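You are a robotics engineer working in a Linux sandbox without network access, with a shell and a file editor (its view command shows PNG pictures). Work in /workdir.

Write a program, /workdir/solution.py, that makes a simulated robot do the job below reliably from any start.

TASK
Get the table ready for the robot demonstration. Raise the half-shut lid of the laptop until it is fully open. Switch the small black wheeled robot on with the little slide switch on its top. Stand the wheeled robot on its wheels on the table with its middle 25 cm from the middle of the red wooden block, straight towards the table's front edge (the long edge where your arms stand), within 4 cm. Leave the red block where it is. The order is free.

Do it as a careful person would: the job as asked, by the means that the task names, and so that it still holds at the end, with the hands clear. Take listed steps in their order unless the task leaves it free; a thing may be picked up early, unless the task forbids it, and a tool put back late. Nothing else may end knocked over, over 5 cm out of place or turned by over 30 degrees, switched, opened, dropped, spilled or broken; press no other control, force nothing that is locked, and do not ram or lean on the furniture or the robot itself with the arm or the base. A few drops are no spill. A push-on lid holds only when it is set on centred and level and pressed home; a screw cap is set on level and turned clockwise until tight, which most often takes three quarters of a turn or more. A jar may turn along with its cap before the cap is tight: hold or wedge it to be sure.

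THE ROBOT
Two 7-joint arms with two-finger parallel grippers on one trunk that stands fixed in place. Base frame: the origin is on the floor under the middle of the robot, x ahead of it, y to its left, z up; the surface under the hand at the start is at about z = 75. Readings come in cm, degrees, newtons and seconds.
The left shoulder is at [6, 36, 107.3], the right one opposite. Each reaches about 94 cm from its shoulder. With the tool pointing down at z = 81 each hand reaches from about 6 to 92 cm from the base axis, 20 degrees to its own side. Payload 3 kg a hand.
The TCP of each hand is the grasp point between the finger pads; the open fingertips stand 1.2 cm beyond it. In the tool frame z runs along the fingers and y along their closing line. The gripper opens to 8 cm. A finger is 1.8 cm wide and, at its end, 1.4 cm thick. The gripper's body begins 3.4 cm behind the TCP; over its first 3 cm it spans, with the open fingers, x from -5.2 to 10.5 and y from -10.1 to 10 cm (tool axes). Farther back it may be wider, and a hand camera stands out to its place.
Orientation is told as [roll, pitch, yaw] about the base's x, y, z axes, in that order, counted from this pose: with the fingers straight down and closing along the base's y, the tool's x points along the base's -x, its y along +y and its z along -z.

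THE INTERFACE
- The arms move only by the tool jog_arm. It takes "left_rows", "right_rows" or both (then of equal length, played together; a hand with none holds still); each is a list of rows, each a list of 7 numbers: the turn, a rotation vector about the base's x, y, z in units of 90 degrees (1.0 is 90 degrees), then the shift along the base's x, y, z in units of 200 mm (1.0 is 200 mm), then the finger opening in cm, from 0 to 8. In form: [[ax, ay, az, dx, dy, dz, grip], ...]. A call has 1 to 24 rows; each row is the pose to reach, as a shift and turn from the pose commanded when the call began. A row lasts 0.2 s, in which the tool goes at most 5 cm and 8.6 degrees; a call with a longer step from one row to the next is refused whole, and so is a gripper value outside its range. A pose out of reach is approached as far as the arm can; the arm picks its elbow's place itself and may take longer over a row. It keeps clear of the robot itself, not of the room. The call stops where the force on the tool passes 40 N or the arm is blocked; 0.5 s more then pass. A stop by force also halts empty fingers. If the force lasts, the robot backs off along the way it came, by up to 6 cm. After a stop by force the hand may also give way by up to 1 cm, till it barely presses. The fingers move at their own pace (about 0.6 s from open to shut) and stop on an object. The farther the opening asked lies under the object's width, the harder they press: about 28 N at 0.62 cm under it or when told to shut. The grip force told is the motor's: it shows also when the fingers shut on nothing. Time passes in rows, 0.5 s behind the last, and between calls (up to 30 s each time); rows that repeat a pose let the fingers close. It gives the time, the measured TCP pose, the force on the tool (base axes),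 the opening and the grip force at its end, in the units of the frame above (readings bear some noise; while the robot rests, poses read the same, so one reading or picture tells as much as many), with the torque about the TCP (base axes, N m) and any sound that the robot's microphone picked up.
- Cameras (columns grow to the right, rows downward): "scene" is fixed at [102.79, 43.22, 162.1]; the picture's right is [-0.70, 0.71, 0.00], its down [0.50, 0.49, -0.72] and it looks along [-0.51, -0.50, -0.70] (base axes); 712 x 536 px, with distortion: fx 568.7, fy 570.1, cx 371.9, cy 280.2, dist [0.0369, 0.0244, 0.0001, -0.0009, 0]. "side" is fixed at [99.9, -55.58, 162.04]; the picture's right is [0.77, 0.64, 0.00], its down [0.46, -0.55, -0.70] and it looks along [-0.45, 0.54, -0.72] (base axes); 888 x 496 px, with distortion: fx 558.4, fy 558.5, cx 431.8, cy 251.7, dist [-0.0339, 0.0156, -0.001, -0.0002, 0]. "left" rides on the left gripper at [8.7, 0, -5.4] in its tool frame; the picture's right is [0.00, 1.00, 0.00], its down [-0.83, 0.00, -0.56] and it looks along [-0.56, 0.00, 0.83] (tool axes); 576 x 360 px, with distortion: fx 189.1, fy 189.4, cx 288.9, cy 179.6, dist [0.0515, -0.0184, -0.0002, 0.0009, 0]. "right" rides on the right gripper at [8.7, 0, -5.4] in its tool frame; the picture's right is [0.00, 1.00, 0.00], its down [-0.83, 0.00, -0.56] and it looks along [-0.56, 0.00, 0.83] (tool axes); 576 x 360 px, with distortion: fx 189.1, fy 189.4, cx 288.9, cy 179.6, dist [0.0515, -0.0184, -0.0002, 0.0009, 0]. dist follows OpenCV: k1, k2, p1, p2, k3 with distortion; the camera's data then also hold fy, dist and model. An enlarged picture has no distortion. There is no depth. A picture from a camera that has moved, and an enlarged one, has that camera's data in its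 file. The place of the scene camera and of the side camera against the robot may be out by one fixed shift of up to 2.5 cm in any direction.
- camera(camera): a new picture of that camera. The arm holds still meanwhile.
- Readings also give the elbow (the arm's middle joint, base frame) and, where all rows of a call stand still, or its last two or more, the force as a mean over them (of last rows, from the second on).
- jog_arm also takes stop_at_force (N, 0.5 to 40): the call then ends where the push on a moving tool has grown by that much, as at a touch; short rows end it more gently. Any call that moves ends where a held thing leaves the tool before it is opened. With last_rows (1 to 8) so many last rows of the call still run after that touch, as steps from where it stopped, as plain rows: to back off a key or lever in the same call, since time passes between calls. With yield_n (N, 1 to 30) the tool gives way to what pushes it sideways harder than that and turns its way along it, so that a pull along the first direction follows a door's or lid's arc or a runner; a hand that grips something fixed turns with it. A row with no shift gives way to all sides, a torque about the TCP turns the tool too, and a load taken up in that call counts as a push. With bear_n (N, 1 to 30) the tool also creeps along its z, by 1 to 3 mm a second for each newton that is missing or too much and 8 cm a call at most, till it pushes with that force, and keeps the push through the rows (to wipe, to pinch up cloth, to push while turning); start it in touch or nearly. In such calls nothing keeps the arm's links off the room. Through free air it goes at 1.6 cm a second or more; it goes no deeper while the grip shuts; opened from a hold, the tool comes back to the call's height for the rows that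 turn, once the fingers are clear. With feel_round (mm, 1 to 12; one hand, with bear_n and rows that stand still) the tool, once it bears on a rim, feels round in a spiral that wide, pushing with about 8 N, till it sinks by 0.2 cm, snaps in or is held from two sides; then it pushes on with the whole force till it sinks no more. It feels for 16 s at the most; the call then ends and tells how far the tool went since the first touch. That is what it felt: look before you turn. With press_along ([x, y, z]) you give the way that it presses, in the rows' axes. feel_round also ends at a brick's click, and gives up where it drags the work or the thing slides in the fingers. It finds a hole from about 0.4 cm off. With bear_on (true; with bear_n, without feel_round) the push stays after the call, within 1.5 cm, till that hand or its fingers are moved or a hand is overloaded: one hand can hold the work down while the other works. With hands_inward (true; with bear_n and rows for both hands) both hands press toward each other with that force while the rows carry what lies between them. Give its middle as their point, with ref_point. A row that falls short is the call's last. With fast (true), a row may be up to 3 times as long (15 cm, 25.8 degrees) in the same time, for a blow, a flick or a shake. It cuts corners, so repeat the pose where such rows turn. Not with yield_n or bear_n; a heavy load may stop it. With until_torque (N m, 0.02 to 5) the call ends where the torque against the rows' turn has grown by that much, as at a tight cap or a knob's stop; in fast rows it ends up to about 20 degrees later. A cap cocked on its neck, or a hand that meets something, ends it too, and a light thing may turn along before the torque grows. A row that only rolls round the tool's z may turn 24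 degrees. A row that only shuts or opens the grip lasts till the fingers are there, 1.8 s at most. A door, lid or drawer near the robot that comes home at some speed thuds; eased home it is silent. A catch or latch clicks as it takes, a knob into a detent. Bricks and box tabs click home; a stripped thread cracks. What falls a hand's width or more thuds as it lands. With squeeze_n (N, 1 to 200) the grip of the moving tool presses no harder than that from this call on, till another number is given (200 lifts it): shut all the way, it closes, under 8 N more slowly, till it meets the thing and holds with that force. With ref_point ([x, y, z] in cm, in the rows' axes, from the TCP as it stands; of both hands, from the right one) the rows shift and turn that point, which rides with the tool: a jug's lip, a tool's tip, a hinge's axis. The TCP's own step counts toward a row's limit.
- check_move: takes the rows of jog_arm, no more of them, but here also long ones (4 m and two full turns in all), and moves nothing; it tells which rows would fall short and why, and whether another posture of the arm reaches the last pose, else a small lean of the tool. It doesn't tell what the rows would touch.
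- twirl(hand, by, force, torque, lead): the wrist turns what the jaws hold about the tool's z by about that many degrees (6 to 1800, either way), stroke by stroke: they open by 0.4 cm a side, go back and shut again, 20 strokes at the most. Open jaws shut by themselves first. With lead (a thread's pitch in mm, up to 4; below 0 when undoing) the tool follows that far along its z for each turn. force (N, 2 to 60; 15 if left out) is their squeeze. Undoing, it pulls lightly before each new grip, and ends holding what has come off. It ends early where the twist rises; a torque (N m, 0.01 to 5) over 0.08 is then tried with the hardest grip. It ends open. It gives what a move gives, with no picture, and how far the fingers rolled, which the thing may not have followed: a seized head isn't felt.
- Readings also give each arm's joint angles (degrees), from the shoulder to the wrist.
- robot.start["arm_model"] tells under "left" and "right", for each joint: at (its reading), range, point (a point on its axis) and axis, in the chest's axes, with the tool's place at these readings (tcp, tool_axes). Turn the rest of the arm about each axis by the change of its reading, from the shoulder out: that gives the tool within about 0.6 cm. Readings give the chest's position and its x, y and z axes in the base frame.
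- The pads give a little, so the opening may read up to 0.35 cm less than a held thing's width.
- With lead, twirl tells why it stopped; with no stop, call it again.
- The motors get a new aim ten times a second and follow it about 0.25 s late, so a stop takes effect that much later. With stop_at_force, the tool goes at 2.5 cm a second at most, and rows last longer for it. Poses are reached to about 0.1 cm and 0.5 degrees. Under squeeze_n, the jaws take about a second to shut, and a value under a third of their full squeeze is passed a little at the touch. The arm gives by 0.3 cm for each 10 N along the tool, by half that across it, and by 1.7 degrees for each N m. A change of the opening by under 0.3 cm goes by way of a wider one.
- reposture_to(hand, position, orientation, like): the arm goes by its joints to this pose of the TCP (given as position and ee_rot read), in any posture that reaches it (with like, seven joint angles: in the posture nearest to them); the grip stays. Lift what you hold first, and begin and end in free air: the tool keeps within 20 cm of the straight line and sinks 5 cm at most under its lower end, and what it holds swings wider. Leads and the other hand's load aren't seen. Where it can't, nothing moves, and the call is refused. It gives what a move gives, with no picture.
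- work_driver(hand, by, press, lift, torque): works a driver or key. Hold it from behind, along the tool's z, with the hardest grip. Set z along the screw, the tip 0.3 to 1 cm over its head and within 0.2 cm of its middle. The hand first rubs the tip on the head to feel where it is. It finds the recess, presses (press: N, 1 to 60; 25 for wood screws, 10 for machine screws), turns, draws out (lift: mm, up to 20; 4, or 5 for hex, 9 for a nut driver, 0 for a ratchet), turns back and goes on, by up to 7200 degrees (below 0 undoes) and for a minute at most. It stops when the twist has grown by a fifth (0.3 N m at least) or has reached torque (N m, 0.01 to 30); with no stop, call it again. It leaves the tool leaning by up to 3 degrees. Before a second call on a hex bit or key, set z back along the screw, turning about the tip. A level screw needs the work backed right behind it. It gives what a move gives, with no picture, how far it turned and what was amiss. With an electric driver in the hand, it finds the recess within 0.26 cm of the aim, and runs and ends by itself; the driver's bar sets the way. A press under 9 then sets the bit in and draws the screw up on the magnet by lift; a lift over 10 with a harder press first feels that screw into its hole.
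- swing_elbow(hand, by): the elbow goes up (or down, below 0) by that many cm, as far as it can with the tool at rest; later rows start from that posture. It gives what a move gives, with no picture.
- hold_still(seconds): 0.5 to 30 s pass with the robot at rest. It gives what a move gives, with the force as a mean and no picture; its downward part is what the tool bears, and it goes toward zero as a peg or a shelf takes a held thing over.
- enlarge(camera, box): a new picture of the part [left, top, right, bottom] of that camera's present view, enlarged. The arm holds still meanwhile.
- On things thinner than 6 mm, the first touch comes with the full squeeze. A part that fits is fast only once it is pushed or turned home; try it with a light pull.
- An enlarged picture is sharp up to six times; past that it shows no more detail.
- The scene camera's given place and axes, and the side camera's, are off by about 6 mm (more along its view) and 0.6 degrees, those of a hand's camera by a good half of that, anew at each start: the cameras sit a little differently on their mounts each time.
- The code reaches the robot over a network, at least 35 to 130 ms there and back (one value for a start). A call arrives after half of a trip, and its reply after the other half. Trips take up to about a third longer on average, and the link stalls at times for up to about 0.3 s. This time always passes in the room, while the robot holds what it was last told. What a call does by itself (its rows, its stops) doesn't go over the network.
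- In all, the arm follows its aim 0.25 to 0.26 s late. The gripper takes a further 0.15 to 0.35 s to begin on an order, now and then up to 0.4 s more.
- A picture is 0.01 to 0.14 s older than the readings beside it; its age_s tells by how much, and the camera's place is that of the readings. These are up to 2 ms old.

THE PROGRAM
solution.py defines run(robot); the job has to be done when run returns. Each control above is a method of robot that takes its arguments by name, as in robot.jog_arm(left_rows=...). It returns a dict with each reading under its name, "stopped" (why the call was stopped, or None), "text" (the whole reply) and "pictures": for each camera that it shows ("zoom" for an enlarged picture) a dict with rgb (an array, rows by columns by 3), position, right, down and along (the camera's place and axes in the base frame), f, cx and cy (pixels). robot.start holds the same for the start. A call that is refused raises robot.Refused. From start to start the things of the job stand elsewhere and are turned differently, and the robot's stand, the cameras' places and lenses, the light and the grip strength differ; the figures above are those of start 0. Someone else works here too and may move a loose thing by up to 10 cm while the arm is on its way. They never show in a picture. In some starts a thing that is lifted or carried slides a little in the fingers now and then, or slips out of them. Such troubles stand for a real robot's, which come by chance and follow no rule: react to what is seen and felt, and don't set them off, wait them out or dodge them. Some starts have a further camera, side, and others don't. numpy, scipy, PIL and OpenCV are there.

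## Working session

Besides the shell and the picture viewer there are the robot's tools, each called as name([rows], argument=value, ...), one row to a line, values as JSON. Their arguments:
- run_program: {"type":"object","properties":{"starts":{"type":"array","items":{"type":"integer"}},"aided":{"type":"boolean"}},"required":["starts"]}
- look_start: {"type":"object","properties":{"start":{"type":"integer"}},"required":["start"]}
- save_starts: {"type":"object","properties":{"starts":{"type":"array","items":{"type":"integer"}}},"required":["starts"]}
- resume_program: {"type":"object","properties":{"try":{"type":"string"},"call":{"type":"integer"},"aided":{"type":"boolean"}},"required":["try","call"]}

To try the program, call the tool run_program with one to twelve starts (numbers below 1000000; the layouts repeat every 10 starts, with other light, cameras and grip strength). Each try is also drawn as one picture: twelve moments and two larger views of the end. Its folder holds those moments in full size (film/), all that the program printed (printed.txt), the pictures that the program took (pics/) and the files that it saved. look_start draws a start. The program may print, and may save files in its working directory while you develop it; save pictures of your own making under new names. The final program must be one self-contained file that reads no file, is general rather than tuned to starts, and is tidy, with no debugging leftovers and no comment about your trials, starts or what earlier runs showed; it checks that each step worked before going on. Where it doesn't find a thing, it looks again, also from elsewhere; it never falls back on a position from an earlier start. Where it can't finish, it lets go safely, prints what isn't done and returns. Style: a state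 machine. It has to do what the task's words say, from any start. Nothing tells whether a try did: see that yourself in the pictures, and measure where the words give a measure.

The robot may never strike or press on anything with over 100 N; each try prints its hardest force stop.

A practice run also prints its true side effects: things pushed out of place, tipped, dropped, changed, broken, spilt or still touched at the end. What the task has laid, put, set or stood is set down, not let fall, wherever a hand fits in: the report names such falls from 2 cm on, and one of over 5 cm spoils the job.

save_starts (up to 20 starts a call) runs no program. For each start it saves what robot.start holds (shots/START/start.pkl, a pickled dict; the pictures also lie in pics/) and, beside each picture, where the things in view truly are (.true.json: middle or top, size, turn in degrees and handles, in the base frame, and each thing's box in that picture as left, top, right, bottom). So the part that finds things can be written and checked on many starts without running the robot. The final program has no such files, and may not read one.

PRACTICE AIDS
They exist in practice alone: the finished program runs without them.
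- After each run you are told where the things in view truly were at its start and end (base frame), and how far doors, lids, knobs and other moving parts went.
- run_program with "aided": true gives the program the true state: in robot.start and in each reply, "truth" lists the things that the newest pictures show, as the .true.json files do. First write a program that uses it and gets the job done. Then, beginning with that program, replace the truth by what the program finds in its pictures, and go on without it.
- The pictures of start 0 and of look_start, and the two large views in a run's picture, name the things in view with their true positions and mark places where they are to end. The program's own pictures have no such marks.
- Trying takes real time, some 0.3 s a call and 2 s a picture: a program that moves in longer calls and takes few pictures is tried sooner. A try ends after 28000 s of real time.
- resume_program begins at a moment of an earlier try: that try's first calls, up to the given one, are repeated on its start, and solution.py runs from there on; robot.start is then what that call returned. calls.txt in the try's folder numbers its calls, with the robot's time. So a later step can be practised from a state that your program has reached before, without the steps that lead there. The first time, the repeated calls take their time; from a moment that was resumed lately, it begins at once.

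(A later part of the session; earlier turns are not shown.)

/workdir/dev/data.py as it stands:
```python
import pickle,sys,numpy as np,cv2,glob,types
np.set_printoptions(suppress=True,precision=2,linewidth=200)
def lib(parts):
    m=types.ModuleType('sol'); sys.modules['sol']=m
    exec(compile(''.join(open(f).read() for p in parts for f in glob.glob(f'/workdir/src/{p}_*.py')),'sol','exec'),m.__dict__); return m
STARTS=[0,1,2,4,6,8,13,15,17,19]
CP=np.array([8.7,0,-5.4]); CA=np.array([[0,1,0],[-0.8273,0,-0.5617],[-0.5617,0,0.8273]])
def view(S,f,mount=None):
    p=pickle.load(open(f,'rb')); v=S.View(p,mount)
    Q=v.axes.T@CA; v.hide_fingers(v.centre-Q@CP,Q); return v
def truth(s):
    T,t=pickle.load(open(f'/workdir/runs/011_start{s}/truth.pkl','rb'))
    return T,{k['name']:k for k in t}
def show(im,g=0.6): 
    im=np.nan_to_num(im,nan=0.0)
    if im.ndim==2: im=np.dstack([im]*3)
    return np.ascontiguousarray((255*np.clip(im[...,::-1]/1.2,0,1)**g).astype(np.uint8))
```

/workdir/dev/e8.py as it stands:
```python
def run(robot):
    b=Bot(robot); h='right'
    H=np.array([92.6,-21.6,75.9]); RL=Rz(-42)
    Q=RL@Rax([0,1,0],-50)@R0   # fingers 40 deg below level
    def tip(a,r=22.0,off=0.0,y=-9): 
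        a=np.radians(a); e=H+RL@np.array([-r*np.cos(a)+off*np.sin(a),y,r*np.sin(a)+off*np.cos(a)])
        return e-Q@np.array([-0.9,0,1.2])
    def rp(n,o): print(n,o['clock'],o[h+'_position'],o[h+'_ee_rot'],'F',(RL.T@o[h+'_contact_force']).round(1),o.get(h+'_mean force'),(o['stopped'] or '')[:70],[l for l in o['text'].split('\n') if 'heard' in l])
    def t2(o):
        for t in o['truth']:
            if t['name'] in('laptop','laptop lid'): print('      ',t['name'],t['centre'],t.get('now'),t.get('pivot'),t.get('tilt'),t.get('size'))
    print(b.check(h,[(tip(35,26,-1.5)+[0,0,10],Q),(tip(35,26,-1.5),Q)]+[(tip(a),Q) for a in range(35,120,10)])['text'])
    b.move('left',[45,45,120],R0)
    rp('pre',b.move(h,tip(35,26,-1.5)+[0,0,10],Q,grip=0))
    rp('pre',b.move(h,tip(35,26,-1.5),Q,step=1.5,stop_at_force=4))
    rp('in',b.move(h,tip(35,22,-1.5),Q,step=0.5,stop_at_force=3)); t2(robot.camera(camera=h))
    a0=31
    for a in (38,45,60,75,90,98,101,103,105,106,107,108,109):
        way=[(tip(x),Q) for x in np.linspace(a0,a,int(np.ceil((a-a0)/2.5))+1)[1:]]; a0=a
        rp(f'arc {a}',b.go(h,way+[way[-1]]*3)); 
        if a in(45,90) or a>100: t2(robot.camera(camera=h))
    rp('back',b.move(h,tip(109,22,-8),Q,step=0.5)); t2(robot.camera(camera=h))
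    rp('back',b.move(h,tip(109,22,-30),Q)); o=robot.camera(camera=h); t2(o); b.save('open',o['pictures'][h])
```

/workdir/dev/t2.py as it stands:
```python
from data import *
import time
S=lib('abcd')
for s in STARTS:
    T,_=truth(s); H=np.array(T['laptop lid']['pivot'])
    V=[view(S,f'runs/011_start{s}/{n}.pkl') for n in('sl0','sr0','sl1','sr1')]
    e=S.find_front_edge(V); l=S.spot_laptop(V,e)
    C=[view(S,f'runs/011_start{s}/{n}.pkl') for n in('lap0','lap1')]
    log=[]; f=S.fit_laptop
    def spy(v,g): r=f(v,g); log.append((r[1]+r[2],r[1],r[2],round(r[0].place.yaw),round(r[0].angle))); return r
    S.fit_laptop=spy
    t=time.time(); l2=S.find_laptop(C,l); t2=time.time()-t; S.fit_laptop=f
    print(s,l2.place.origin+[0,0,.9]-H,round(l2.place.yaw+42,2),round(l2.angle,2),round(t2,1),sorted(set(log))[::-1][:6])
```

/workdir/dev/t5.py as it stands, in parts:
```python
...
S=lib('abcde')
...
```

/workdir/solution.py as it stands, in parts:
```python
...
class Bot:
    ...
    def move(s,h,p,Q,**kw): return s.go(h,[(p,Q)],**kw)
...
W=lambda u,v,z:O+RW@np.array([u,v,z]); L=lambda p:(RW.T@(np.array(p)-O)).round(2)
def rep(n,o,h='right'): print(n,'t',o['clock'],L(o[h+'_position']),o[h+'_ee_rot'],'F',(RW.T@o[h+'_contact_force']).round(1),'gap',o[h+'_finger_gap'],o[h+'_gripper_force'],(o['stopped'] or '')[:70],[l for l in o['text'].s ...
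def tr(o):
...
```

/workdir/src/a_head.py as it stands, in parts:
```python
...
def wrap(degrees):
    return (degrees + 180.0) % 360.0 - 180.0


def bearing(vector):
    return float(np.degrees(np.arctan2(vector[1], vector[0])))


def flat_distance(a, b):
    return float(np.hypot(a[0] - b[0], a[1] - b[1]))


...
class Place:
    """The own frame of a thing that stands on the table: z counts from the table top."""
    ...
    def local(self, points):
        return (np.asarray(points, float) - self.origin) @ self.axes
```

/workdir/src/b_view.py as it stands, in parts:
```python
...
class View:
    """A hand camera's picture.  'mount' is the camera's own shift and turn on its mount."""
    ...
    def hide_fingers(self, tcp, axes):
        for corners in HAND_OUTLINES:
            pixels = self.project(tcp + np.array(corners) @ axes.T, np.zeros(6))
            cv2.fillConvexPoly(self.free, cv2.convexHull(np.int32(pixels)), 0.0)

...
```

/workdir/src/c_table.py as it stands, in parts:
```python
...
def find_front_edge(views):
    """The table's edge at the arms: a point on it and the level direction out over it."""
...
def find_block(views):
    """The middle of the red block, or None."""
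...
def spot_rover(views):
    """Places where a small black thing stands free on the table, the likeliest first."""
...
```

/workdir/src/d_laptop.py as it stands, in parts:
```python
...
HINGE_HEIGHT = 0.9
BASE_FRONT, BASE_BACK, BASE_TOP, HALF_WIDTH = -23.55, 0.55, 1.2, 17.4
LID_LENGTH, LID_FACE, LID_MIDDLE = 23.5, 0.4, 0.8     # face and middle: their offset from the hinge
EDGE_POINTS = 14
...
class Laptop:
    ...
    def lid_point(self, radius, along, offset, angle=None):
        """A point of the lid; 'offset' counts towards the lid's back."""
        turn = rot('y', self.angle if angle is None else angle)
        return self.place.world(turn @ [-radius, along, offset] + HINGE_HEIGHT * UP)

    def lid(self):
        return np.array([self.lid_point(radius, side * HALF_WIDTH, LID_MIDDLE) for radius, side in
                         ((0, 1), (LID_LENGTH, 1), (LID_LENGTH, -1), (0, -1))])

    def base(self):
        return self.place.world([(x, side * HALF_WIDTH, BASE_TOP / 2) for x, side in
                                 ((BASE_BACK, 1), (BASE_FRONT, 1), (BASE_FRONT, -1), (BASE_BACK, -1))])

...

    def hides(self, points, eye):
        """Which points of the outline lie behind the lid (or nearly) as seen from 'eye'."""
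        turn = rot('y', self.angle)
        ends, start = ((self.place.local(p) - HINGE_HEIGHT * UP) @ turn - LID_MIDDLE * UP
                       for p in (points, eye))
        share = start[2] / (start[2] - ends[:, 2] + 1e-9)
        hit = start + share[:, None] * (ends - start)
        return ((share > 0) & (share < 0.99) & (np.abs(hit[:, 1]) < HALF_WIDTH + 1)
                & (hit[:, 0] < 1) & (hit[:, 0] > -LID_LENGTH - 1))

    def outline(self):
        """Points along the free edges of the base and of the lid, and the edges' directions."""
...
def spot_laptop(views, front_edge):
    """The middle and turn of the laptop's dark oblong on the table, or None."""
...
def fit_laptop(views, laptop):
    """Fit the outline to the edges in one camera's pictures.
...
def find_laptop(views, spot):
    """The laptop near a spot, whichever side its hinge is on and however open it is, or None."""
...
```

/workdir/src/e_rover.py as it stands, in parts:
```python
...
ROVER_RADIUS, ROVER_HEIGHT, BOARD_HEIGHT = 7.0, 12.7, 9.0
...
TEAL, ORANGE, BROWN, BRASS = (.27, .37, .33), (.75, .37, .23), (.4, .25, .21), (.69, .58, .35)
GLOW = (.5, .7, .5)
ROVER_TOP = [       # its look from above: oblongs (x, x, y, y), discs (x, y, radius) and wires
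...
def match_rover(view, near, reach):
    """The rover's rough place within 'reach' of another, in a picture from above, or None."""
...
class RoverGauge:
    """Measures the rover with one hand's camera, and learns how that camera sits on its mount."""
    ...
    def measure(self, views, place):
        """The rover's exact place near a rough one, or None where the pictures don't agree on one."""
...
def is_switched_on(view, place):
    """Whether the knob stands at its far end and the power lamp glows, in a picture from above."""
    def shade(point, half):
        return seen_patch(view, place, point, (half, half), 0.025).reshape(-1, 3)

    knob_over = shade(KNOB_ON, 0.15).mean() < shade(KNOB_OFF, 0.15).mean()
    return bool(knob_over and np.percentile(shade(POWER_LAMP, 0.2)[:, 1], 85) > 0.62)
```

View /workdir/dev/a.png

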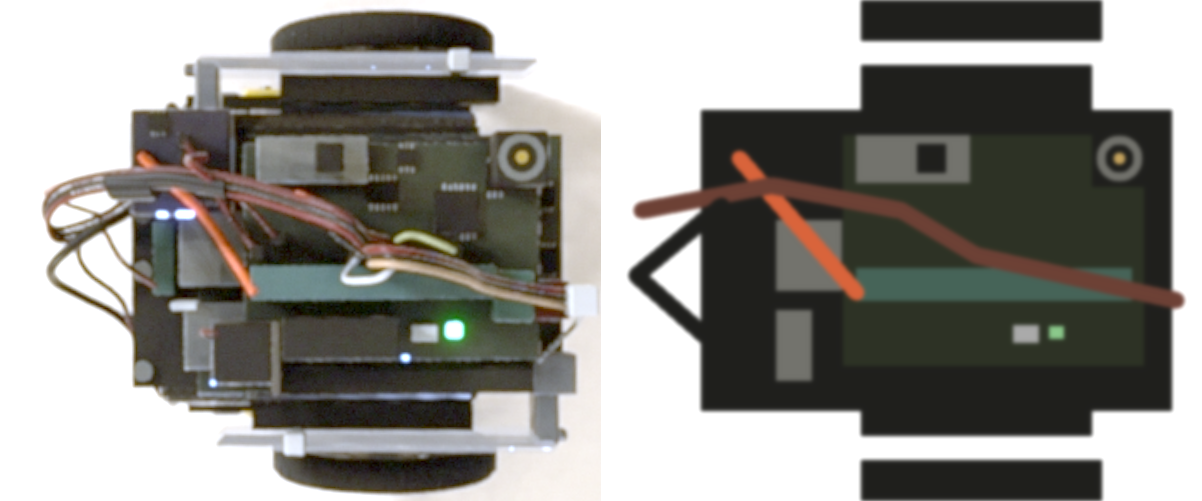

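```bash
cd /workdir && sed -i 's/GLOW = (.5, .7, .5)/GLOW = (.65, .7, .7)/; s/85) > 0.62)/85) > 0.8)/' src/e_rover.py && cat > src/f_arm.py <<'E'

# ------------------------------------------------------------------------ arms

FINGERS_DOWN = np.diag([-1.0, 1.0, -1.0])       # the tool's axes at roll, pitch and yaw 0
HALF_TURN = rot('z', 180)
TIP, FINGER_HALF_WIDTH = 1.2, 0.9
CAMERA_AT = np.array([8.7, 0.0, -5.4])
CAMERA_TILT = 34.17
CAMERA_AXES = np.array([[0, 1, 0], [-1, 0, 0], [0, 0, 1]]) @ rot('y', CAMERA_TILT)
HAND_POINTS = np.array([(0.0, 0.0, TIP), *product((-5.2, 0, 5, 10.5), range(-10, 11, 4),
                                                  (-3.4, -7, -11))])
CRUISE_Z = TABLE_Z + 33.0
MAX_ROWS = 24


class Setback(Exception):
    """A step did not go as planned; the arms withdraw and the job takes stock."""


@dataclass(frozen=True)
class Pose:
    """The place of a hand's TCP and its tool axes (as columns)."""
    position: np.ndarray
    axes: np.ndarray

    def back(self, distance):
        return Pose(self.position - distance * self.axes[:, 2], self.axes)

    def shifted(self, shift):
        return Pose(self.position + shift, self.axes)

    def world(self, points):
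        return self.position + np.asarray(points) @ self.axes.T


def pose_with(tool_point, at, axes):
    """The pose that puts a point of the tool at a given place."""
    return Pose(at - axes @ tool_point, axes)


def looking_at(target, distance, heading, tilt):
    """The pose whose camera looks at 'target', leaning by 'tilt' towards 'heading'."""
    axes = rot('z', heading) @ rot('y', CAMERA_TILT - tilt) @ FINGERS_DOWN
    return pose_with(CAMERA_AT + distance * CAMERA_AXES[2], target, axes)


class Arm:
    def __init__(self, robot, name):
        self.robot, self.name = robot, name
        self.side = 1 if name == 'left' else -1
        self.shoulder = np.array([6.0, 36.0 * self.side, 107.3])
        self.rest = Pose(np.array([42.0, 44.0 * self.side, 121.0]), FINGERS_DOWN)
        self.reply = robot.start
        self.grip = 8.0
        self.gauge = RoverGauge()

    # readings

    def reading(self, key):
        return self.reply[f'{self.name}_{key}']

    @property
    def pose(self):
        turn = Rotation.from_euler('xyz', self.reading('ee_rot'), degrees=True)
        return Pose(np.array(self.reading('position'), float), turn.as_matrix() @ FINGERS_DOWN)

    @property
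    def gap(self):
        return self.reading('finger_gap')

    def steady_force(self, seconds=1.0):
        self.reply = self.robot.hold_still(seconds=seconds)
        return np.array(self.reply.get(f'{self.name}_mean force', self.reading('contact_force')))

    def bearing_to(self, point):
        return bearing(point - self.shoulder)

    def picture(self, target=None, half=None):
        """The whole view, or one enlarged to 'half' cm on each side of 'target'."""
        pose = self.pose
        if target is None:
            picture = self.robot.camera(camera=self.name)['pictures'][self.name]
        else:
            lens = self.robot.start['pictures'][self.name]
            seen = CAMERA_AXES @ ((target - pose.position) @ pose.axes - CAMERA_AT)
            middle = lens['f'] * seen[:2] / seen[2] + [lens['cx'], lens['cy']]
            size = lens['f'] * half / seen[2] * np.array([1.6, 1.0])
            box = np.clip([middle - size, middle + size], 0, np.array(lens['rgb'].shape[1::-1]) - 1)
            reply = self.robot.enlarge(camera=self.name, box=[int(edge) for edge in box.ravel()])
            picture = reply['pictures']['zoom']
        view = View(picture, self.gauge.mount)
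        view.hide_fingers(pose.position, pose.axes)
        return view

    # paths

    def lean_and_heading(self, pose):
        """A pose's turn as a lean of the fingers and a heading within the wrist's range."""
        lean = Rotation.align_vectors([pose.axes[:, 2]], [-UP])[0]
        heading = bearing((lean.inv().as_matrix() @ pose.axes @ FINGERS_DOWN)[:, 0])
        middle = self.bearing_to(pose.position) - 45.0 * self.side
        return np.r_[lean.as_rotvec(degrees=True), middle + wrap(heading - middle)]

    def between(self, poses, step, turn):
        """Poses at most 'step' cm and 'turn' degrees apart, from the present one through 'poses'."""
        path, start = [], self.pose
        for end in poses:
            first, last = self.lean_and_heading(start), self.lean_and_heading(end)
            angle = np.linalg.norm(last[:3] - first[:3]) + abs(last[3] - first[3])
            run = end.position - start.position
            count = int(max(1, np.ceil(np.linalg.norm(run) / step), np.ceil(angle / turn)))
            for share in np.arange(1, count + 1) / count:
                now = first + share * (last - first)
                lean = Rotation.from_rotvec(now[:3], degrees=True).as_matrix()
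                path.append(Pose(start.position + share * run, lean @ rot('z', now[3]) @ FINGERS_DOWN))
            start = end
        return path

    def rows(self, path, turning=True):
        start = self.pose
        rows = []
        for pose in path:
            turn = Rotation.from_matrix(pose.axes @ start.axes.T).as_rotvec(degrees=True) * turning
            rows.append([*map(float, turn / 90), *map(float, (pose.position - start.position) / 20),
                         float(self.grip)])
        return {f'{self.name}_rows': rows}

    def flight(self, pose):
        """The corners of a way to 'pose' that passes over all that stands on the table."""
        start = self.pose
        height = max(CRUISE_Z, min(start.position[2], pose.position[2]))
        corners = [end.shifted(max(0.0, height - end.position[2]) * UP) for end in (start, pose)]
        return [*corners, pose]

    def reaches(self, poses):
        """Whether the hand can fly to the first pose and go on through the others."""
        path = self.between([*self.flight(poses[0]), *poses[1:]], 60.0, 60.0)
        try:
            reply = self.robot.check_move(**self.rows(path))
        except self.robot.Refused:
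            return False
        return 'every row is in reach' in reply['text']

    # moves

    def follow(self, poses, step=4.0, turning=True, **guards):
        """Go through the poses at 'step' cm a row; False where a touch or a limit ended the move."""
        path = self.between(poses, step, 7.5)
        for first in range(0, len(path), MAX_ROWS):
            part = path[first:first + MAX_ROWS]
            self.reply = self.robot.jog_arm(**self.rows(part, turning), **guards)
            if self.reply['stopped'] or np.linalg.norm(self.pose.position - part[-1].position) > 1.5:
                return False
        return True

    def slide(self, position, step, **guards):
        """Go straight to a place and leave the hand's turn as it is."""
        return self.follow([Pose(position, self.pose.axes)], step, turning=False, **guards)

    def fly(self, pose, grip=8.0):
        if np.linalg.norm(pose.position - self.pose.position) < 0.5 and grip == self.grip \
                and np.allclose(pose.axes, self.pose.axes, atol=0.02):
            return
        self.grip = grip
        if not self.follow(self.flight(pose)):
            raise Setback(f'the {self.name} hand was held up on its way')

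    def set_grip(self, grip, rows=4, **options):
        self.grip = grip
        self.reply = self.robot.jog_arm(**self.rows([self.pose] * rows), **options)

    def withdraw(self, distance=8.0):
        """Back away along the fingers, slowly at first."""
        start = self.pose
        self.slide(start.back(min(2.0, distance)).position, 0.4)
        if distance > 2.0:
            self.slide(start.back(distance).position, 2.0)

E
cat > src/g_job.py <<'E'

# ------------------------------------------------------------------------ how things are handled

LID_STOP = 130.0            # where the lid meets its stop
LID_OPEN = 124.0            # from this angle on it counts as fully open
PUSH_RADIUS, ENTRY_RADIUS, ENTRY_GAP = 21.7, 26.5, 1.8

GRASP_TIPS = np.array([0.6, 0.3, 8.0])          # fingertips beside the boards, clear of the wires
GRASP_AXES = rot('y', -18) @ HALF_TURN @ FINGERS_DOWN
GRASP_OPEN, GRASP_SHUT, GRASP_WIDTHS = 6.9, 4.95, (5.3, 6.3)
CARRY_HEIGHT, CARRY_STRETCH, ROVER_WEIGHT = 1.0, 3.0, 4.4
GOAL_TOLERANCE = 2.0

# The rover rolls away from a plain push, so the switch is pinched: one finger's corner stands
# behind the knob while the other bears against the socket at the board's end.
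PINCH_AXES = rot('z', 8) @ rot('y', 5) @ rot('x', 20) @ rot('z', 90) @ FINGERS_DOWN
PINCH_CORNER = np.array([-0.8, -1.85, 9.75])
PINCH_OPEN, PINCH_SHUT, PINCH_RELEASE = 6.1, 3.6, 5.7
PINCH_RETRIES = np.array([(0, 0, 0), (0, 0, -0.15), (0, 0.1, 0.1), (-0.1, -0.1, -0.25)])
STAND_OFF = 8.0


def lid_push(laptop, along, pitch, camera_up):
    """The shut fingers' poses: the way in under the lid's edge, and the arc up to its stop."""
    axes = laptop.place.axes @ rot('y', pitch - 90) @ FINGERS_DOWN
    edge = np.array([-FINGER_HALF_WIDTH, 0.0, TIP])
    if camera_up:
        axes, edge = axes @ HALF_TURN, HALF_TURN @ edge

    def at(angle, radius=PUSH_RADIUS, gap=0.0):
        return pose_with(edge, laptop.lid_point(radius, along, LID_FACE - gap, angle), axes)

    entry = at(laptop.angle, ENTRY_RADIUS, ENTRY_GAP)
    way_in = [entry.back(STAND_OFF), entry, at(laptop.angle, gap=ENTRY_GAP)]
    return way_in, {angle: at(angle) for angle in np.arange(LID_STOP + 3, laptop.angle - 3, -2.5)[::-1]}


def grasp_pose(rover, flipped):
    axes = rover.axes @ GRASP_AXES @ (HALF_TURN if flipped else np.eye(3))
    return pose_with(np.array([0.0, 0.0, TIP]), rover.world(GRASP_TIPS), axes)


def pinch_pose(rover, flipped, nudge):
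    corner = np.array([-FINGER_HALF_WIDTH, PINCH_OPEN / 2, TIP])
    pose = pose_with(corner, rover.world(PINCH_CORNER + nudge), rover.axes @ PINCH_AXES)
    return Pose(pose.position, pose.axes @ HALF_TURN) if flipped else pose


# ------------------------------------------------------------------------ the state machine

class Job:
    """Each state is a method that gives the next state."""

    TRIES = {'survey': 5, 'look_at_laptop': 8, 'raise_lid': 4, 'look_at_rover': 30,
             'look_at_block': 14, 'pick_up': 10, 'switch_on': 8, 'inspect': 4}

    def __init__(self, robot):
        self.robot = robot
        self.arms = [Arm(robot, 'left'), Arm(robot, 'right')]
        self.arm = None                 # the arm at work; the other one rests
        self.tries = dict.fromkeys(self.TRIES, 0)
        self.front_edge = None
        self.block = None
        self.laptop_spot = self.laptop = None
        self.rover_spots, self.rover = [], None
        self.switched_on = False
        self.fresh = set()              # the things seen since they last may have moved
        self.lid_waits = False          # the rover is in the way of the hand that raises the lid
        self.inspected = False
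        self.load = None                # while the rover is held: its carry's data

    def run(self):
        state = self.survey
        while state is not None:
            name = state.__name__
            if name in self.tries:
                self.tries[name] += 1
            try:
                state = state()
            except (Setback, self.robot.Refused) as setback:
                print(f'{name}: {setback}')
                state = None if name == 'finish' else self.recover

    def may(self, *names):
        return all(self.tries[name] < self.TRIES[name] for name in names)

    # what is known

    def goal(self):
        """Where the rover's middle belongs, kept far enough from the edge for it to stand."""
        point, outward = self.front_edge
        goal = self.block + GOAL_DISTANCE * outward
        return goal - outward * np.clip((goal - point) @ outward + ROVER_RADIUS - 0.5, 0.0, None)

    def lid_is_open(self):
        return self.laptop is not None and self.laptop.angle >= LID_OPEN

    def rover_is_placed(self):
        return (self.rover is not None and self.block is not None
                and flat_distance(self.rover.origin, self.goal()) <= GOAL_TOLERANCE)

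    def is_clear(self, poses, but=None):
        """Whether the hand keeps off the things on the table, save the one it is to touch."""
        points = np.concatenate([pose.world(HAND_POINTS) for pose in poses])
        columns = []
        if self.block is not None:
            columns.append((self.block, BLOCK_RADIUS, BLOCK_HEIGHT))
        if but != 'rover':
            for rover in [self.rover] if self.rover else self.rover_spots[:1]:
                columns += [(rover.origin, ROVER_RADIUS, BOARD_HEIGHT + 1.5),
                            (rover.origin, 3.0, ROVER_HEIGHT)]
        for middle, radius, height in columns:
            beside = np.linalg.norm(points[:, :2] - middle[:2], axis=1) > radius + 1.5
            if not np.all(beside | (points[:, 2] > TABLE_Z + height + 1.0)):
                return False
        return but == 'laptop' or self.laptop is None or not self.laptop.meets(points, 2.5)

    # shared moves

    def use(self, arm):
        if arm is not self.arm:
            for other in self.arms:
                if other is not arm:
                    other.fly(other.rest)
            self.arm = arm
        return arm

    def arms_by_distance(self, *points):
        return sorted(self.arms, key=lambda arm: max(flat_distance(arm.shoulder, p) for p in points))

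    def look(self, target, distance, heading, tilt, half=None):
        """A picture by the arm at work, or None where that view is out of reach or blocked."""
        arm = self.arm
        pose = looking_at(target, distance, arm.bearing_to(target) + arm.side * heading, tilt)
        if not (self.is_clear([pose]) and arm.reaches([pose])):
            return None
        arm.fly(pose)
        arm.steady_force(0.5)
        return arm.picture() if half is None else arm.picture(target, half)

    def looks(self, target, ways, wanted, half=None):
        views = []
        for way in ways:
            if len(views) < wanted and (view := self.look(target, *way, half)) is not None:
                views.append(view)
        return views

    def confirm_rover(self):
        """Measure the rover once more from the stand-off, just before it is touched."""
        self.arm.steady_force(0.5)
        view = self.arm.picture(self.rover.world(BOARD_HEIGHT * UP), 6.0)
        rover = self.arm.gauge.measure([view], self.rover)
        if rover is None or flat_distance(rover.origin, self.rover.origin) > 0.5:
            self.fresh.discard('rover')
            raise Setback('the wheeled robot is not where it was seen')
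        if flat_distance(rover.origin, self.rover.origin) > 0.15:
            self.rover = rover

    def close_in(self, pose):
        """From the stand-off down to 'pose', correcting the servo's error on the way."""
        arm = self.arm
        guard = {'stop_at_force': 3.0}
        return (arm.follow([pose.back(4.5)], 1.0) and arm.follow([pose.back(3.0)], 0.4, **guard)
                and arm.slide(pose.back(1.0).position, 0.25, **guard)
                and arm.slide(pose.position, 0.12, **guard))

    # states

    def decide(self):
        """Choose the next step from what is known."""
        lid_to_do = not self.lid_is_open() and self.may('raise_lid')
        if 'laptop' not in self.fresh and self.may('look_at_laptop'):
            if self.laptop_spot is not None:
                return self.look_at_laptop
            if self.may('survey'):
                return self.survey
        lid_ready = lid_to_do and 'laptop' in self.fresh
        if lid_ready and not self.lid_waits:
            return self.raise_lid
        for thing, known, look in (('block', self.block is not None, self.look_at_block),
                                   ('rover', self.rover or self.rover_spots, self.look_at_rover)):
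            if thing not in self.fresh and self.may(look.__name__):
                if known:
                    return look
                if self.may('survey'):
                    return self.survey
        if 'rover' in self.fresh:
            if 'block' in self.fresh and not self.rover_is_placed() and self.may('pick_up'):
                return self.pick_up
            if not self.switched_on and self.may('switch_on'):
                return self.switch_on
        if lid_ready:
            return self.raise_lid
        return self.inspect if not self.inspected and self.may('inspect') else self.finish

    def survey(self):
        """Look over the table with both hands, from another place each time."""
        x, y, z = [(52, 25, 121), (60, 45, 122), (40, 16, 124), (68, 22, 120),
                   (45, 60, 121)][self.tries['survey'] - 1]
        views = []
        for arm in sorted(self.arms, key=lambda arm: arm.side * arm.pose.position[1]):
            arm.fly(Pose(np.array([x, arm.side * y, z], float), FINGERS_DOWN))
        for arm in self.arms:
            views.append(arm.picture())
            arm.fly(Pose(arm.pose.position, rot('y', 30) @ FINGERS_DOWN))
            views.append(arm.picture())
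        self.arm = None
        self.front_edge = self.front_edge or find_front_edge(views)
        if self.front_edge is None:
            return self.survey if self.may('survey') else self.finish
        if self.block is None:
            self.block = find_block(views)
        if self.laptop_spot is None:
            self.laptop_spot = spot_laptop(views, self.front_edge)
        if self.rover is None:
            self.rover_spots = spot_rover(views)
        return self.decide

    def look_at_laptop(self):
        spot = self.laptop_spot
        self.use(self.arms_by_distance(spot.origin)[0])
        ways = [(52, -8, 33), (52, 35, 33), (52, -35, 38), (55, 15, 45), (50, 10, 20)]
        if self.laptop is None and self.tries['look_at_laptop'] > 1:
            ways.reverse()
        views = self.looks(spot.origin + 5 * UP, ways, 2, half=28)
        self.laptop = find_laptop(views, spot) if views else None
        if self.laptop is None:
            self.laptop_spot = None
            raise Setback('the laptop is not where it was expected')
        self.laptop_spot = replace(self.laptop.place, **dict(zip('xy', self.laptop.middle())))
        self.fresh.add('laptop')
        return self.decide

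    def raise_lid(self):
        """Slip the shut fingers under the lid's edge and push it round to its stop."""
        arms = self.arms_by_distance(self.laptop.middle())
        for arm, along, pitch, camera_up in product(arms, (-11, 0, 11, -6, 6, -14, 14), (42, 52, 30),
                                                    (True, False)):
            way_in, arc = lid_push(self.laptop, along, pitch, camera_up)
            poses = way_in + list(arc.values())[::-6][::-1]
            if self.is_clear(poses, but='laptop') and self.use(arm).reaches(poses):
                break
        else:
            self.lid_waits = True
            raise Setback('no clear way to the lid')
        self.inspected = False
        self.fresh.discard('laptop')
        arm.fly(way_in[0])
        arm.steady_force(0.5)
        seen, *met = fit_laptop([arm.picture()], self.laptop)
        moved = np.linalg.norm(seen.outline()[0] - self.laptop.outline()[0], axis=1).max()
        print('LID', along, pitch, camera_up, met, moved)
        if sum(met) < 2 * EDGE_POINTS or moved > 1.5:
            raise Setback('the laptop is not where it was seen')
        arm.set_grip(0.0, squeeze_n=10)
        if not (arm.follow(way_in[1:2], 0.5, stop_at_force=4.0)
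                and arm.follow(way_in[2:], 0.4, stop_at_force=3.0)):
            raise Setback('the fingers met something on their way under the lid')
        if not arm.follow([pose for angle, pose in arc.items() if angle < LID_STOP - 12], 1.0,
                          turning=False, stop_at_force=9.0):
            raise Setback('the lid does not give way')
        for _ in range(3):          # ease it home; only a lasting push back is its stop
            rest = [pose for angle, pose in arc.items()
                    if angle > self.laptop.angle_of(arm.pose.world([0, 0, TIP])) + 1]
            if not rest or arm.follow(rest, 0.2, turning=False, stop_at_force=2.5):
                break
            if np.linalg.norm(arm.steady_force()) > 3.0:
                break
        print('LID end', self.laptop.angle_of(arm.pose.world([0, 0, TIP])), arm.reply['stopped'], arm.reading('contact_force'))
        arm.withdraw()
        return self.decide

    def look_at_block(self):
        self.use(self.carrier())
        views = self.looks(self.block, [(36, 0, 10), (36, -60, 10), (38, 0, 30), (42, 0, 45)], 1)
        self.block = find_block(views) if views else None
        if self.block is None:
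            raise Setback('the red block is not where it was expected')
        self.fresh.add('block')
        return self.decide

    def carrier(self):
        """The arm that is nearest to both the rover and its goal."""
        points = [rover.origin for rover in ([self.rover] if self.rover else self.rover_spots[:1])]
        if self.block is not None:
            points.append(self.goal())
        if self.arm is not None and self.arm.gauge.settled and self.rover_is_placed():
            return self.arm
        return self.arms_by_distance(*points)[self.tries['pick_up'] > 0 and self.other_hand]

    other_hand = False

    def look_at_rover(self):
        """Find the rover from above, then measure it and the camera's mount from several sides."""
        arm = self.use(self.carrier())
        spot, self.rover = self.rover or self.rover_spots[0], None
        from_above = [(28, -100, 5), (28, -40, 8), (30, 0, 20), (32, 0, 34)]
        for _ in range(3):
            views = self.looks(spot.world(BOARD_HEIGHT * UP), from_above, 1)
            near = [found for found in (spot_rover(views) if views else [])
                    if flat_distance(found.origin, spot.origin) < 20]
            if not near:
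                break
            centred, spot = flat_distance(near[0].origin, spot.origin) < 4, near[0]
            if centred:
                views = [arm.picture(spot.world(BOARD_HEIGHT * UP), 9.0)]
                rough = match_rover(views[0], spot, 3.0)
                self.rover = rough and self.measure_rover(views, rough)
                break
        if self.rover is None:
            self.rover_spots = [spot] if near and self.tries['look_at_rover'] % 3 else self.rover_spots[1:]
            raise Setback('the wheeled robot could not be made out')
        self.rover_spots = []
        self.switched_on = is_switched_on(views[0], self.rover)
        self.fresh.add('rover')
        return self.decide

    def measure_rover(self, views, rough):
        gauge = self.arm.gauge
        if gauge.settled:
            rover = gauge.measure(views, rough)
            if rover and self.block is not None and is_switched_on(views[0], rover) \
                    and flat_distance(rover.origin, self.goal()) <= GOAL_TOLERANCE:
                return rover            # nothing is left that needs its exact place
        top = rough.world(BOARD_HEIGHT * UP)
        views = views + self.looks(top, [(22, -130, 32), (22, -55, 30), (22, 10, 32), (25, 50, 32)], 2, 6.5)
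        views += self.looks(top, [(22, 70, 5), (22, 20, 8), (22, -170, 5), (24, 0, 20)], 1, 6.5)
        return gauge.measure(views, rough) if len(views) > 2 else None

    def route(self, start, goal):
        """The shortest way for the rover that passes the block and the laptop, by one corner at most."""
        point, outward = self.front_edge

        def is_free(corners):
            points = np.concatenate([np.linspace(a, b, 25) for a, b in zip(corners, corners[1:])])
            points = points[np.linalg.norm(points - start, axis=1) > 3.0]
            room = min(ROVER_RADIUS + BLOCK_RADIUS + 2.0, flat_distance(start, self.block))
            return (np.all(np.linalg.norm(points[:, :2] - self.block[:2], axis=1) >= room)
                    and np.all((points - point) @ outward < 1.0 - ROVER_RADIUS)
                    and not (self.laptop and self.laptop.covers(points, ROVER_RADIUS)))

        middle = (start + goal) / 2
        ways = [[start, goal]] + [[start, middle + [x, y, 0], goal]
                                  for x, y in product(range(-32, 33, 4), repeat=2)]
        ways.sort(key=lambda corners: np.linalg.norm(np.diff(corners, axis=0), axis=1).sum())
        return next(filter(is_free, ways), None)

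    def pick_up(self):
        """Grasp the rover by the sides of its boards and lift it just off the table."""
        arm, rover = self.arm, self.rover
        way = self.route(rover.origin, np.r_[self.goal()[:2], rover.z])
        if way is None:
            self.fresh.discard('block')
            raise Setback('no free way for the wheeled robot')
        for turn, flipped in product((0, 45, -45, 90, -90), (False, True)):
            stops = [grasp_pose(Place(*corner, rover.yaw + turn), flipped) for corner in way[1:]]
            grasp = grasp_pose(rover, flipped)
            poses = [grasp.back(STAND_OFF), grasp, *stops, stops[-1].back(STAND_OFF)]
            if self.is_clear(poses, but='rover') and arm.reaches(poses):
                break
        else:
            self.other_hand = not self.other_hand
            self.fresh.discard('rover')
            raise Setback(f'the {arm.name} hand cannot carry the wheeled robot')
        self.inspected = False
        arm.fly(grasp.back(STAND_OFF), GRASP_OPEN)
        self.confirm_rover()
        self.fresh.discard('rover')
        empty = arm.steady_force()
        if not self.close_in(grasp_pose(self.rover, flipped)):
            raise Setback('the fingers met something on their way round the wheeled robot')
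        self.load = Load(stops, arm.pose.position[2], empty[2], 0.0)
        arm.set_grip(GRASP_SHUT, rows=6, squeeze_n=200)
        self.load.gap = arm.gap
        print('GRASP', turn, flipped, arm.gap, arm.reading('gripper_force'), grasp.position - arm.pose.position)
        if not GRASP_WIDTHS[0] < arm.gap < GRASP_WIDTHS[1]:
            raise Setback(f'the fingers shut to {arm.gap} cm, not on the boards')
        arm.slide(arm.pose.position + CARRY_HEIGHT * UP, 0.2)
        return self.carry

    def carry(self):
        """One stretch of the way, after making sure that the rover is still held."""
        arm, load = self.arm, self.load
        weight = load.empty_force - arm.steady_force(0.6)[2]
        print('CARRY', arm.pose.position.round(2), round(weight, 1), arm.gap, arm.reading('torque'))
        if abs(arm.gap - load.gap) > 0.25 or weight < 0.35 * ROVER_WEIGHT:
            raise Setback(f'the wheeled robot is no longer held (gap {arm.gap} cm, weight {weight:.1f} N)')
        if flat_distance(arm.pose.position, load.stops[0].position) < 0.4:
            if len(load.stops) == 1:
                return self.set_down
            load.stops.pop(0)
        stop = Pose(np.r_[load.stops[0].position[:2], load.floor + CARRY_HEIGHT], load.stops[0].axes)
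        stretch = arm.between([stop], CARRY_STRETCH, 20.0)[0]
        turning = not np.allclose(stop.axes, arm.pose.axes, atol=0.04)
        stretch = Pose(np.r_[stretch.position[:2], stop.position[2]], stretch.axes)
        if not arm.follow([stretch], 0.5, turning, stop_at_force=6.0):
            raise Setback(f'the carry was stopped: {arm.reply["stopped"]}')
        return self.carry

    def set_down(self):
        self.let_go()
        self.arm.withdraw()
        return self.decide

    def let_go(self):
        """Lower what is held until the table bears it, then open the fingers."""
        arm, load, self.load = self.arm, self.load, None
        self.rover = replace(self.rover, **dict(zip('xy', arm.pose.position)))
        held = abs(arm.gap - load.gap) < 0.25
        while held and arm.pose.position[2] > load.floor - 0.4:
            weight = load.empty_force - arm.steady_force(0.6)[2]
            print('DOWN', round(arm.pose.position[2] - load.floor, 2), round(weight, 1))
            if weight < 0.35 * ROVER_WEIGHT:
                break
            drop = max(0.12, arm.pose.position[2] - load.floor - 0.15)
            held = arm.slide(arm.pose.position - drop * UP, 0.06, stop_at_force=3.0)
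        arm.set_grip(GRASP_OPEN, rows=5)

    def switch_on(self):
        """Pinch the knob over to its far end."""
        arm = self.arm
        nudge = PINCH_RETRIES[(self.tries['switch_on'] - 1) % len(PINCH_RETRIES)]
        for flipped in (True, False):
            pinch = pinch_pose(self.rover, flipped, nudge)
            poses = [pinch.back(STAND_OFF), pinch]
            if self.is_clear(poses, but='rover') and arm.reaches(poses):
                break
        else:
            self.other_hand = not self.other_hand
            self.fresh.discard('rover')
            raise Setback(f'the {arm.name} hand cannot get at the switch')
        self.inspected = False
        arm.fly(poses[0], PINCH_OPEN)
        self.confirm_rover()
        self.fresh.discard('rover')
        pinch = pinch_pose(self.rover, flipped, nudge)
        ok = self.close_in(pinch)
        print('PINCH', ok, flipped, self.rover.local(arm.pose.world(HALF_TURN @ [-0.9, 3.05, 1.2] if flipped else [-0.9, 3.05, 1.2])), arm.reading('contact_force'))
        if np.linalg.norm(arm.pose.position - pinch.position) > 0.4:
            raise Setback('the fingers met something on their way to the switch')
        arm.set_grip(PINCH_SHUT, rows=8, squeeze_n=5)
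        print('PINCHED', arm.gap, 'click' in arm.reply['text'], arm.reading('contact_force'))
        arm.set_grip(PINCH_RELEASE)
        arm.withdraw()
        return self.decide

    def inspect(self):
        """Look at everything once more, as others may have moved things meanwhile."""
        self.fresh.clear()
        self.inspected = True
        return self.decide

    def recover(self):
        """Put down what is held and back the working hand out of where it is."""
        arm = self.arm
        if self.load is not None:
            self.let_go()
        if arm is not None and arm.pose.position[2] < CRUISE_Z - 12:
            arm.withdraw()
        return self.decide

    def finish(self):
        undone = [text for text, done in (
            ('the lid is not known to be fully open', self.lid_is_open()),
            ('the wheeled robot is not known to be switched on', self.switched_on),
            ('the wheeled robot is not known to stand at its place', self.rover_is_placed()
             and flat_distance(self.goal(), self.block) > GOAL_DISTANCE - GOAL_TOLERANCE)) if not done]
        print('Not done: ' + '; '.join(undone) + '.' if undone else 'The table is ready.')
        for arm in self.arms:
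            arm.fly(arm.rest)
        return None


@dataclass
class Load:
    stops: list             # the hand's poses along the rest of the way
    floor: float            # the hand's height with the rover on the table
    empty_force: float      # the upward force that the empty hand reads
    gap: float


def run(robot):
    Job(robot).run()
E
python - <<'E'
s=open('/workdir/src/d_laptop.py').read()
s=s.replace('''    def hides(self, points, eye):
        """Which points of the outline lie behind the lid (or nearly) as seen from 'eye'."""
        turn = rot('y', self.angle)
        ends, start = ((self.place.local(p) - HINGE_HEIGHT * UP) @ turn - LID_MIDDLE * UP
                       for p in (points, eye))
''','''    def on_lid(self, points):
        """Points in the lid's own frame: it reaches along -x from the hinge, at z = 0."""
        from_hinge = self.place.local(points) - HINGE_HEIGHT * UP
        return from_hinge @ rot('y', self.angle) - LID_MIDDLE * UP

    def angle_of(self, point):
        """The angle at which the lid's face lies against a point."""
        x, _, z = self.place.local(point) - HINGE_HEIGHT * UP
        return float(np.degrees(np.arctan2(z, -x) - np.arcsin(LID_FACE / np.hypot(x, z))))

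    def meets(self, points, margin):
        """Whether any point is within 'margin' of the lid."""
        off_middle = np.abs(self.on_lid(points) + [LID_LENGTH / 2, 0, 0])
        return bool(np.all(off_middle < np.array([LID_LENGTH / 2, HALF_WIDTH, 0]) + margin, axis=1).any())

    def covers(self, points, margin):
        """Whether any point, seen from above, is within 'margin' of the base."""
        off_middle = np.abs(self.place.local(points)[:, :2] - [BASE_FRONT / 2, 0])
        return bool(np.all(off_middle < np.array([-BASE_FRONT / 2, HALF_WIDTH]) + margin, axis=1).any())

    def hides(self, points, eye):
        """Which points of the outline lie behind the lid (or nearly) as seen from 'eye'."""
        ends, start = self.on_lid(points), self.on_lid(eye)
''')
open('/workdir/src/d_laptop.py','w').write(s)
E
cat > dev/build.sh <<'E'
#!/bin/sh
cd /workdir && cat src/[a-g]_*.py $@ > solution.py && python -c "import solution"
E
chmod +x dev/build.sh && dev/build.sh && python - <<'E'
import sys; sys.path.insert(0,'/workdir')
import solution as S, numpy as np
print(S.CAMERA_AXES.round(4))
E
```

```text
[[ 0.      1.      0.    ]
 [-0.8274  0.     -0.5617]
 [-0.5617  0.      0.8274]]
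```

run_program(starts=[2])

```text
start 2: the program ran to its end; ended at 292 s after 176 calls; force stops 0; side effects: none; picture: runs/012_start2/film.png
truly, at the start (base frame, cm): laptop lid middle [85.7, -10.3, 83.4], turned to 35.0 degrees (shut 0.0, open 105.0); wheeled robot middle [54.0, -4.7, 81.4], turned -140.0 degrees; table middle [69.5, 45.0, 37.5], turned -90.0 degrees; obstacle block middle [56.4, 26.4, 79.5], turned 0.0 degrees; left robot wheel middle [52.1, 0.6, 77.9], turned to -0.0 degrees (shut 0.0, open 360.0)
truly, at the end (base frame, cm): laptop lid middle [98.7, -22.1, 84.6], turned to 130.0 degrees (shut 0.0, open 105.0); robot power switch middle [34.3, 26.3, 84.6], slid to 0.7 (shut 0.0, open 0.7); wheeled robot middle [32.4, 25.9, 81.4], turned -97.0 degrees; table middle [69.5, 45.0, 37.5], turned -90.0 degrees
truly, parts that move: laptop lid turns from 0 (shut) to 105 (open) degrees: 35 at the start, 35 to 130 on the way, 130 at the end; left robot wheel turns from 0 (shut) to 360 (open) degrees: -0 at the start, -2.1 to 0.9 on the way, -2.1 at the end; right robot wheel turns from 0 (shut) to 360 (open) degrees: -0 at the start, -3.2 to 1.2 on the way, -3.1 at the end; right arrow key slides from 0 (shut) to 2 (open) mm: -0 at the start, -0 to -0 on the way, -0 at the end; down arrow key slides from 0 (shut) to 2 (open) mm: -0 at the start, -0 to -0 on the way, -0 at the end; second shift key slides from 0 (shut) to 2 (open) mm: -0 at the start, -0 to -0 on the way, -0 at the end; up arrow key slides from 0 (shut) to 2 (open) mm: -0 at the start, -0 to -0 on the way, -0 at the end; enter key slides from 0 (shut) to 2 (open) mm: -0 at the start, -0 to -0 on the way, -0 at the end
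LID -11 42 True [28, 39] 0.7495582429200384
LID end 130.64123593577432 None [-0.1, 0.8, -0.8]
GRASP 45 False 5.67 25.9 [ 0.04215207 -0.07119181  0.01649565]
CARRY [54.01 -4.31 85.17] 4.2 5.67 [0.03, 0.0, 0.02]
CARRY [52.39 -2.13 85.16] 4.4 5.67 [-0.02, 0.0, 0.0]
CARRY [5.086e+01 6.000e-02 8.501e+01] 4.4 5.67 [0.0, 0.03, 0.04]
CARRY [49.32  2.18 85.19] 4.3 5.67 [0.04, 0.03, -0.02]
CARRY [47.73  4.37 85.14] 4.3 5.67 [-0.01, 0.01, -0.02]
CARRY [46.1   6.65 85.12] 4.4 5.67 [-0.01, 0.02, 0.01]
CARRY [44.51  8.82 85.09] 4.1 5.67 [-0.02, 0.01, 0.01]
CARRY [42.99 11.07 85.22] 4.5 5.67 [-0.04, 0.02, -0.02]
CARRY [41.47 13.31 85.08] 4.4 5.67 [-0.01, 0.03, 0.0]
CARRY [39.89 15.51 85.25] 4.1 5.67 [-0.06, 0.0, 0.0]
CARRY [38.37 17.66 85.1 ] 4.6 5.67 [-0.01, 0.01, -0.04]
CARRY [36.77 19.93 85.17] 4.4 5.67 [-0.02, 0.05, 0.0]
CARRY [35.23 22.14 85.15] 4.2 5.67 [0.01, -0.01, 0.04]
CARRY [33.64 24.3  85.17] 4.3 5.67 [-0.01, -0.03, 0.01]
CARRY [32.2  26.61 85.09] 4.3 5.67 [-0.01, 0.02, 0.01]
DOWN 0.95 4.4
DOWN 0.18 4.2
DOWN 0.07 4.3
PINCH True True [-0.83155257 -1.82118048  9.79023943] [0.1, -0.1, -0.1]
PINCHED 4.75 True [1.5, -0.9, 0.5]
The table is ready.
```

View /workdir/runs/012_start2/film.png

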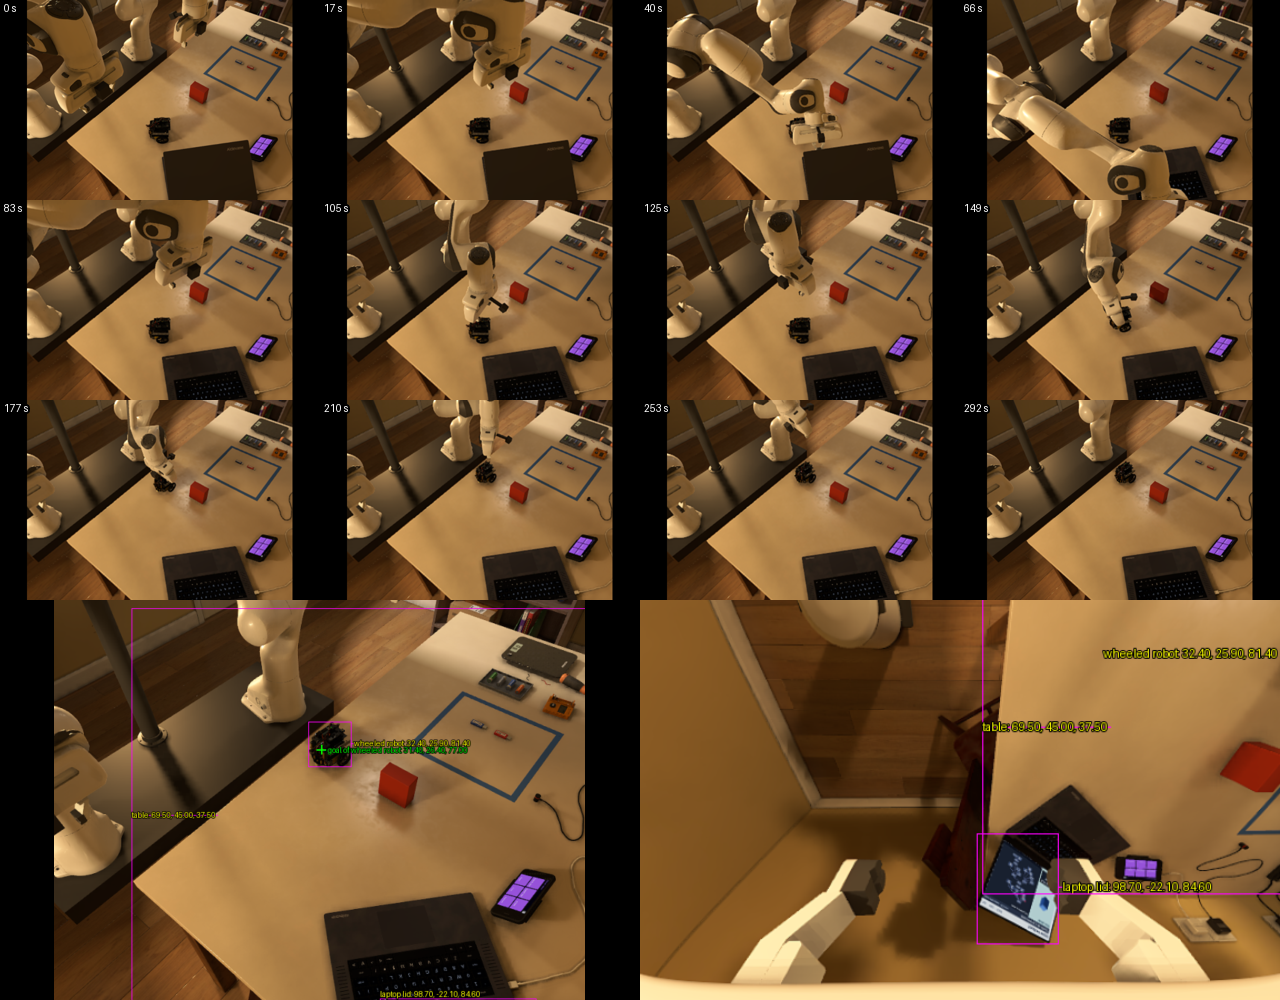

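```bash
cd /workdir && cut -c1-170 runs/012_start2/calls.txt | sed -n 1,75p
```

```text
1 1.4 s jog_arm
2 2.6 s jog_arm
3 2.8 s camera
4 4.7 s jog_arm
5 4.9 s camera
6 5.0 s camera
7 6.8 s jog_arm
8 7.0 s camera
9 9.6 s jog_arm
10 9.7 s check_move
11 12.3 s jog_arm
12 13.5 s hold_still
13 13.6 s enlarge
14 13.7 s check_move
15 16.1 s jog_arm
16 17.2 s hold_still
17 17.4 s enlarge
18 18.9 s check_move
19 24.4 s jog_arm
20 26.6 s jog_arm
21 27.7 s hold_still
22 27.8 s camera
23 33.3 s jog_arm
24 37.1 s jog_arm
25 40.4 s jog_arm
26 49.8 s jog_arm
27 54.7 s jog_arm
28 59.8 s jog_arm
29 61.5 s hold_still
30 64.6 s jog_arm
31 66.2 s hold_still
32 67.4 s jog_arm
33 69.0 s hold_still
34 70.9 s jog_arm
35 72.1 s jog_arm
36 72.2 s check_move
37 77.6 s jog_arm
38 78.7 s jog_arm
39 79.8 s hold_still
40 79.9 s enlarge
41 80.0 s check_move
42 82.3 s jog_arm
43 83.4 s hold_still
44 83.5 s enlarge
45 88.6 s jog_arm
46 88.7 s check_move
47 91.1 s jog_arm
48 92.2 s hold_still
49 92.4 s camera
50 92.5 s check_move
51 97.9 s jog_arm
52 99.2 s jog_arm
53 100.3 s hold_still
54 100.4 s camera
55 100.5 s enlarge
56 101.2 s check_move
57 104.5 s jog_arm
58 105.6 s hold_still
59 105.8 s enlarge
60 105.9 s check_move
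61 109.9 s jog_arm
62 111.0 s hold_still
63 111.2 s enlarge
64 111.3 s check_move
65 116.7 s jog_arm
66 118.0 s jog_arm
67 119.1 s hold_still
68 119.2 s enlarge
69 119.6 s check_move
70 119.7 s check_move
71 119.8 s check_move
72 125.2 s jog_arm
73 128.5 s jog_arm
74 129.6 s hold_still
75 129.7 s enlarge
```

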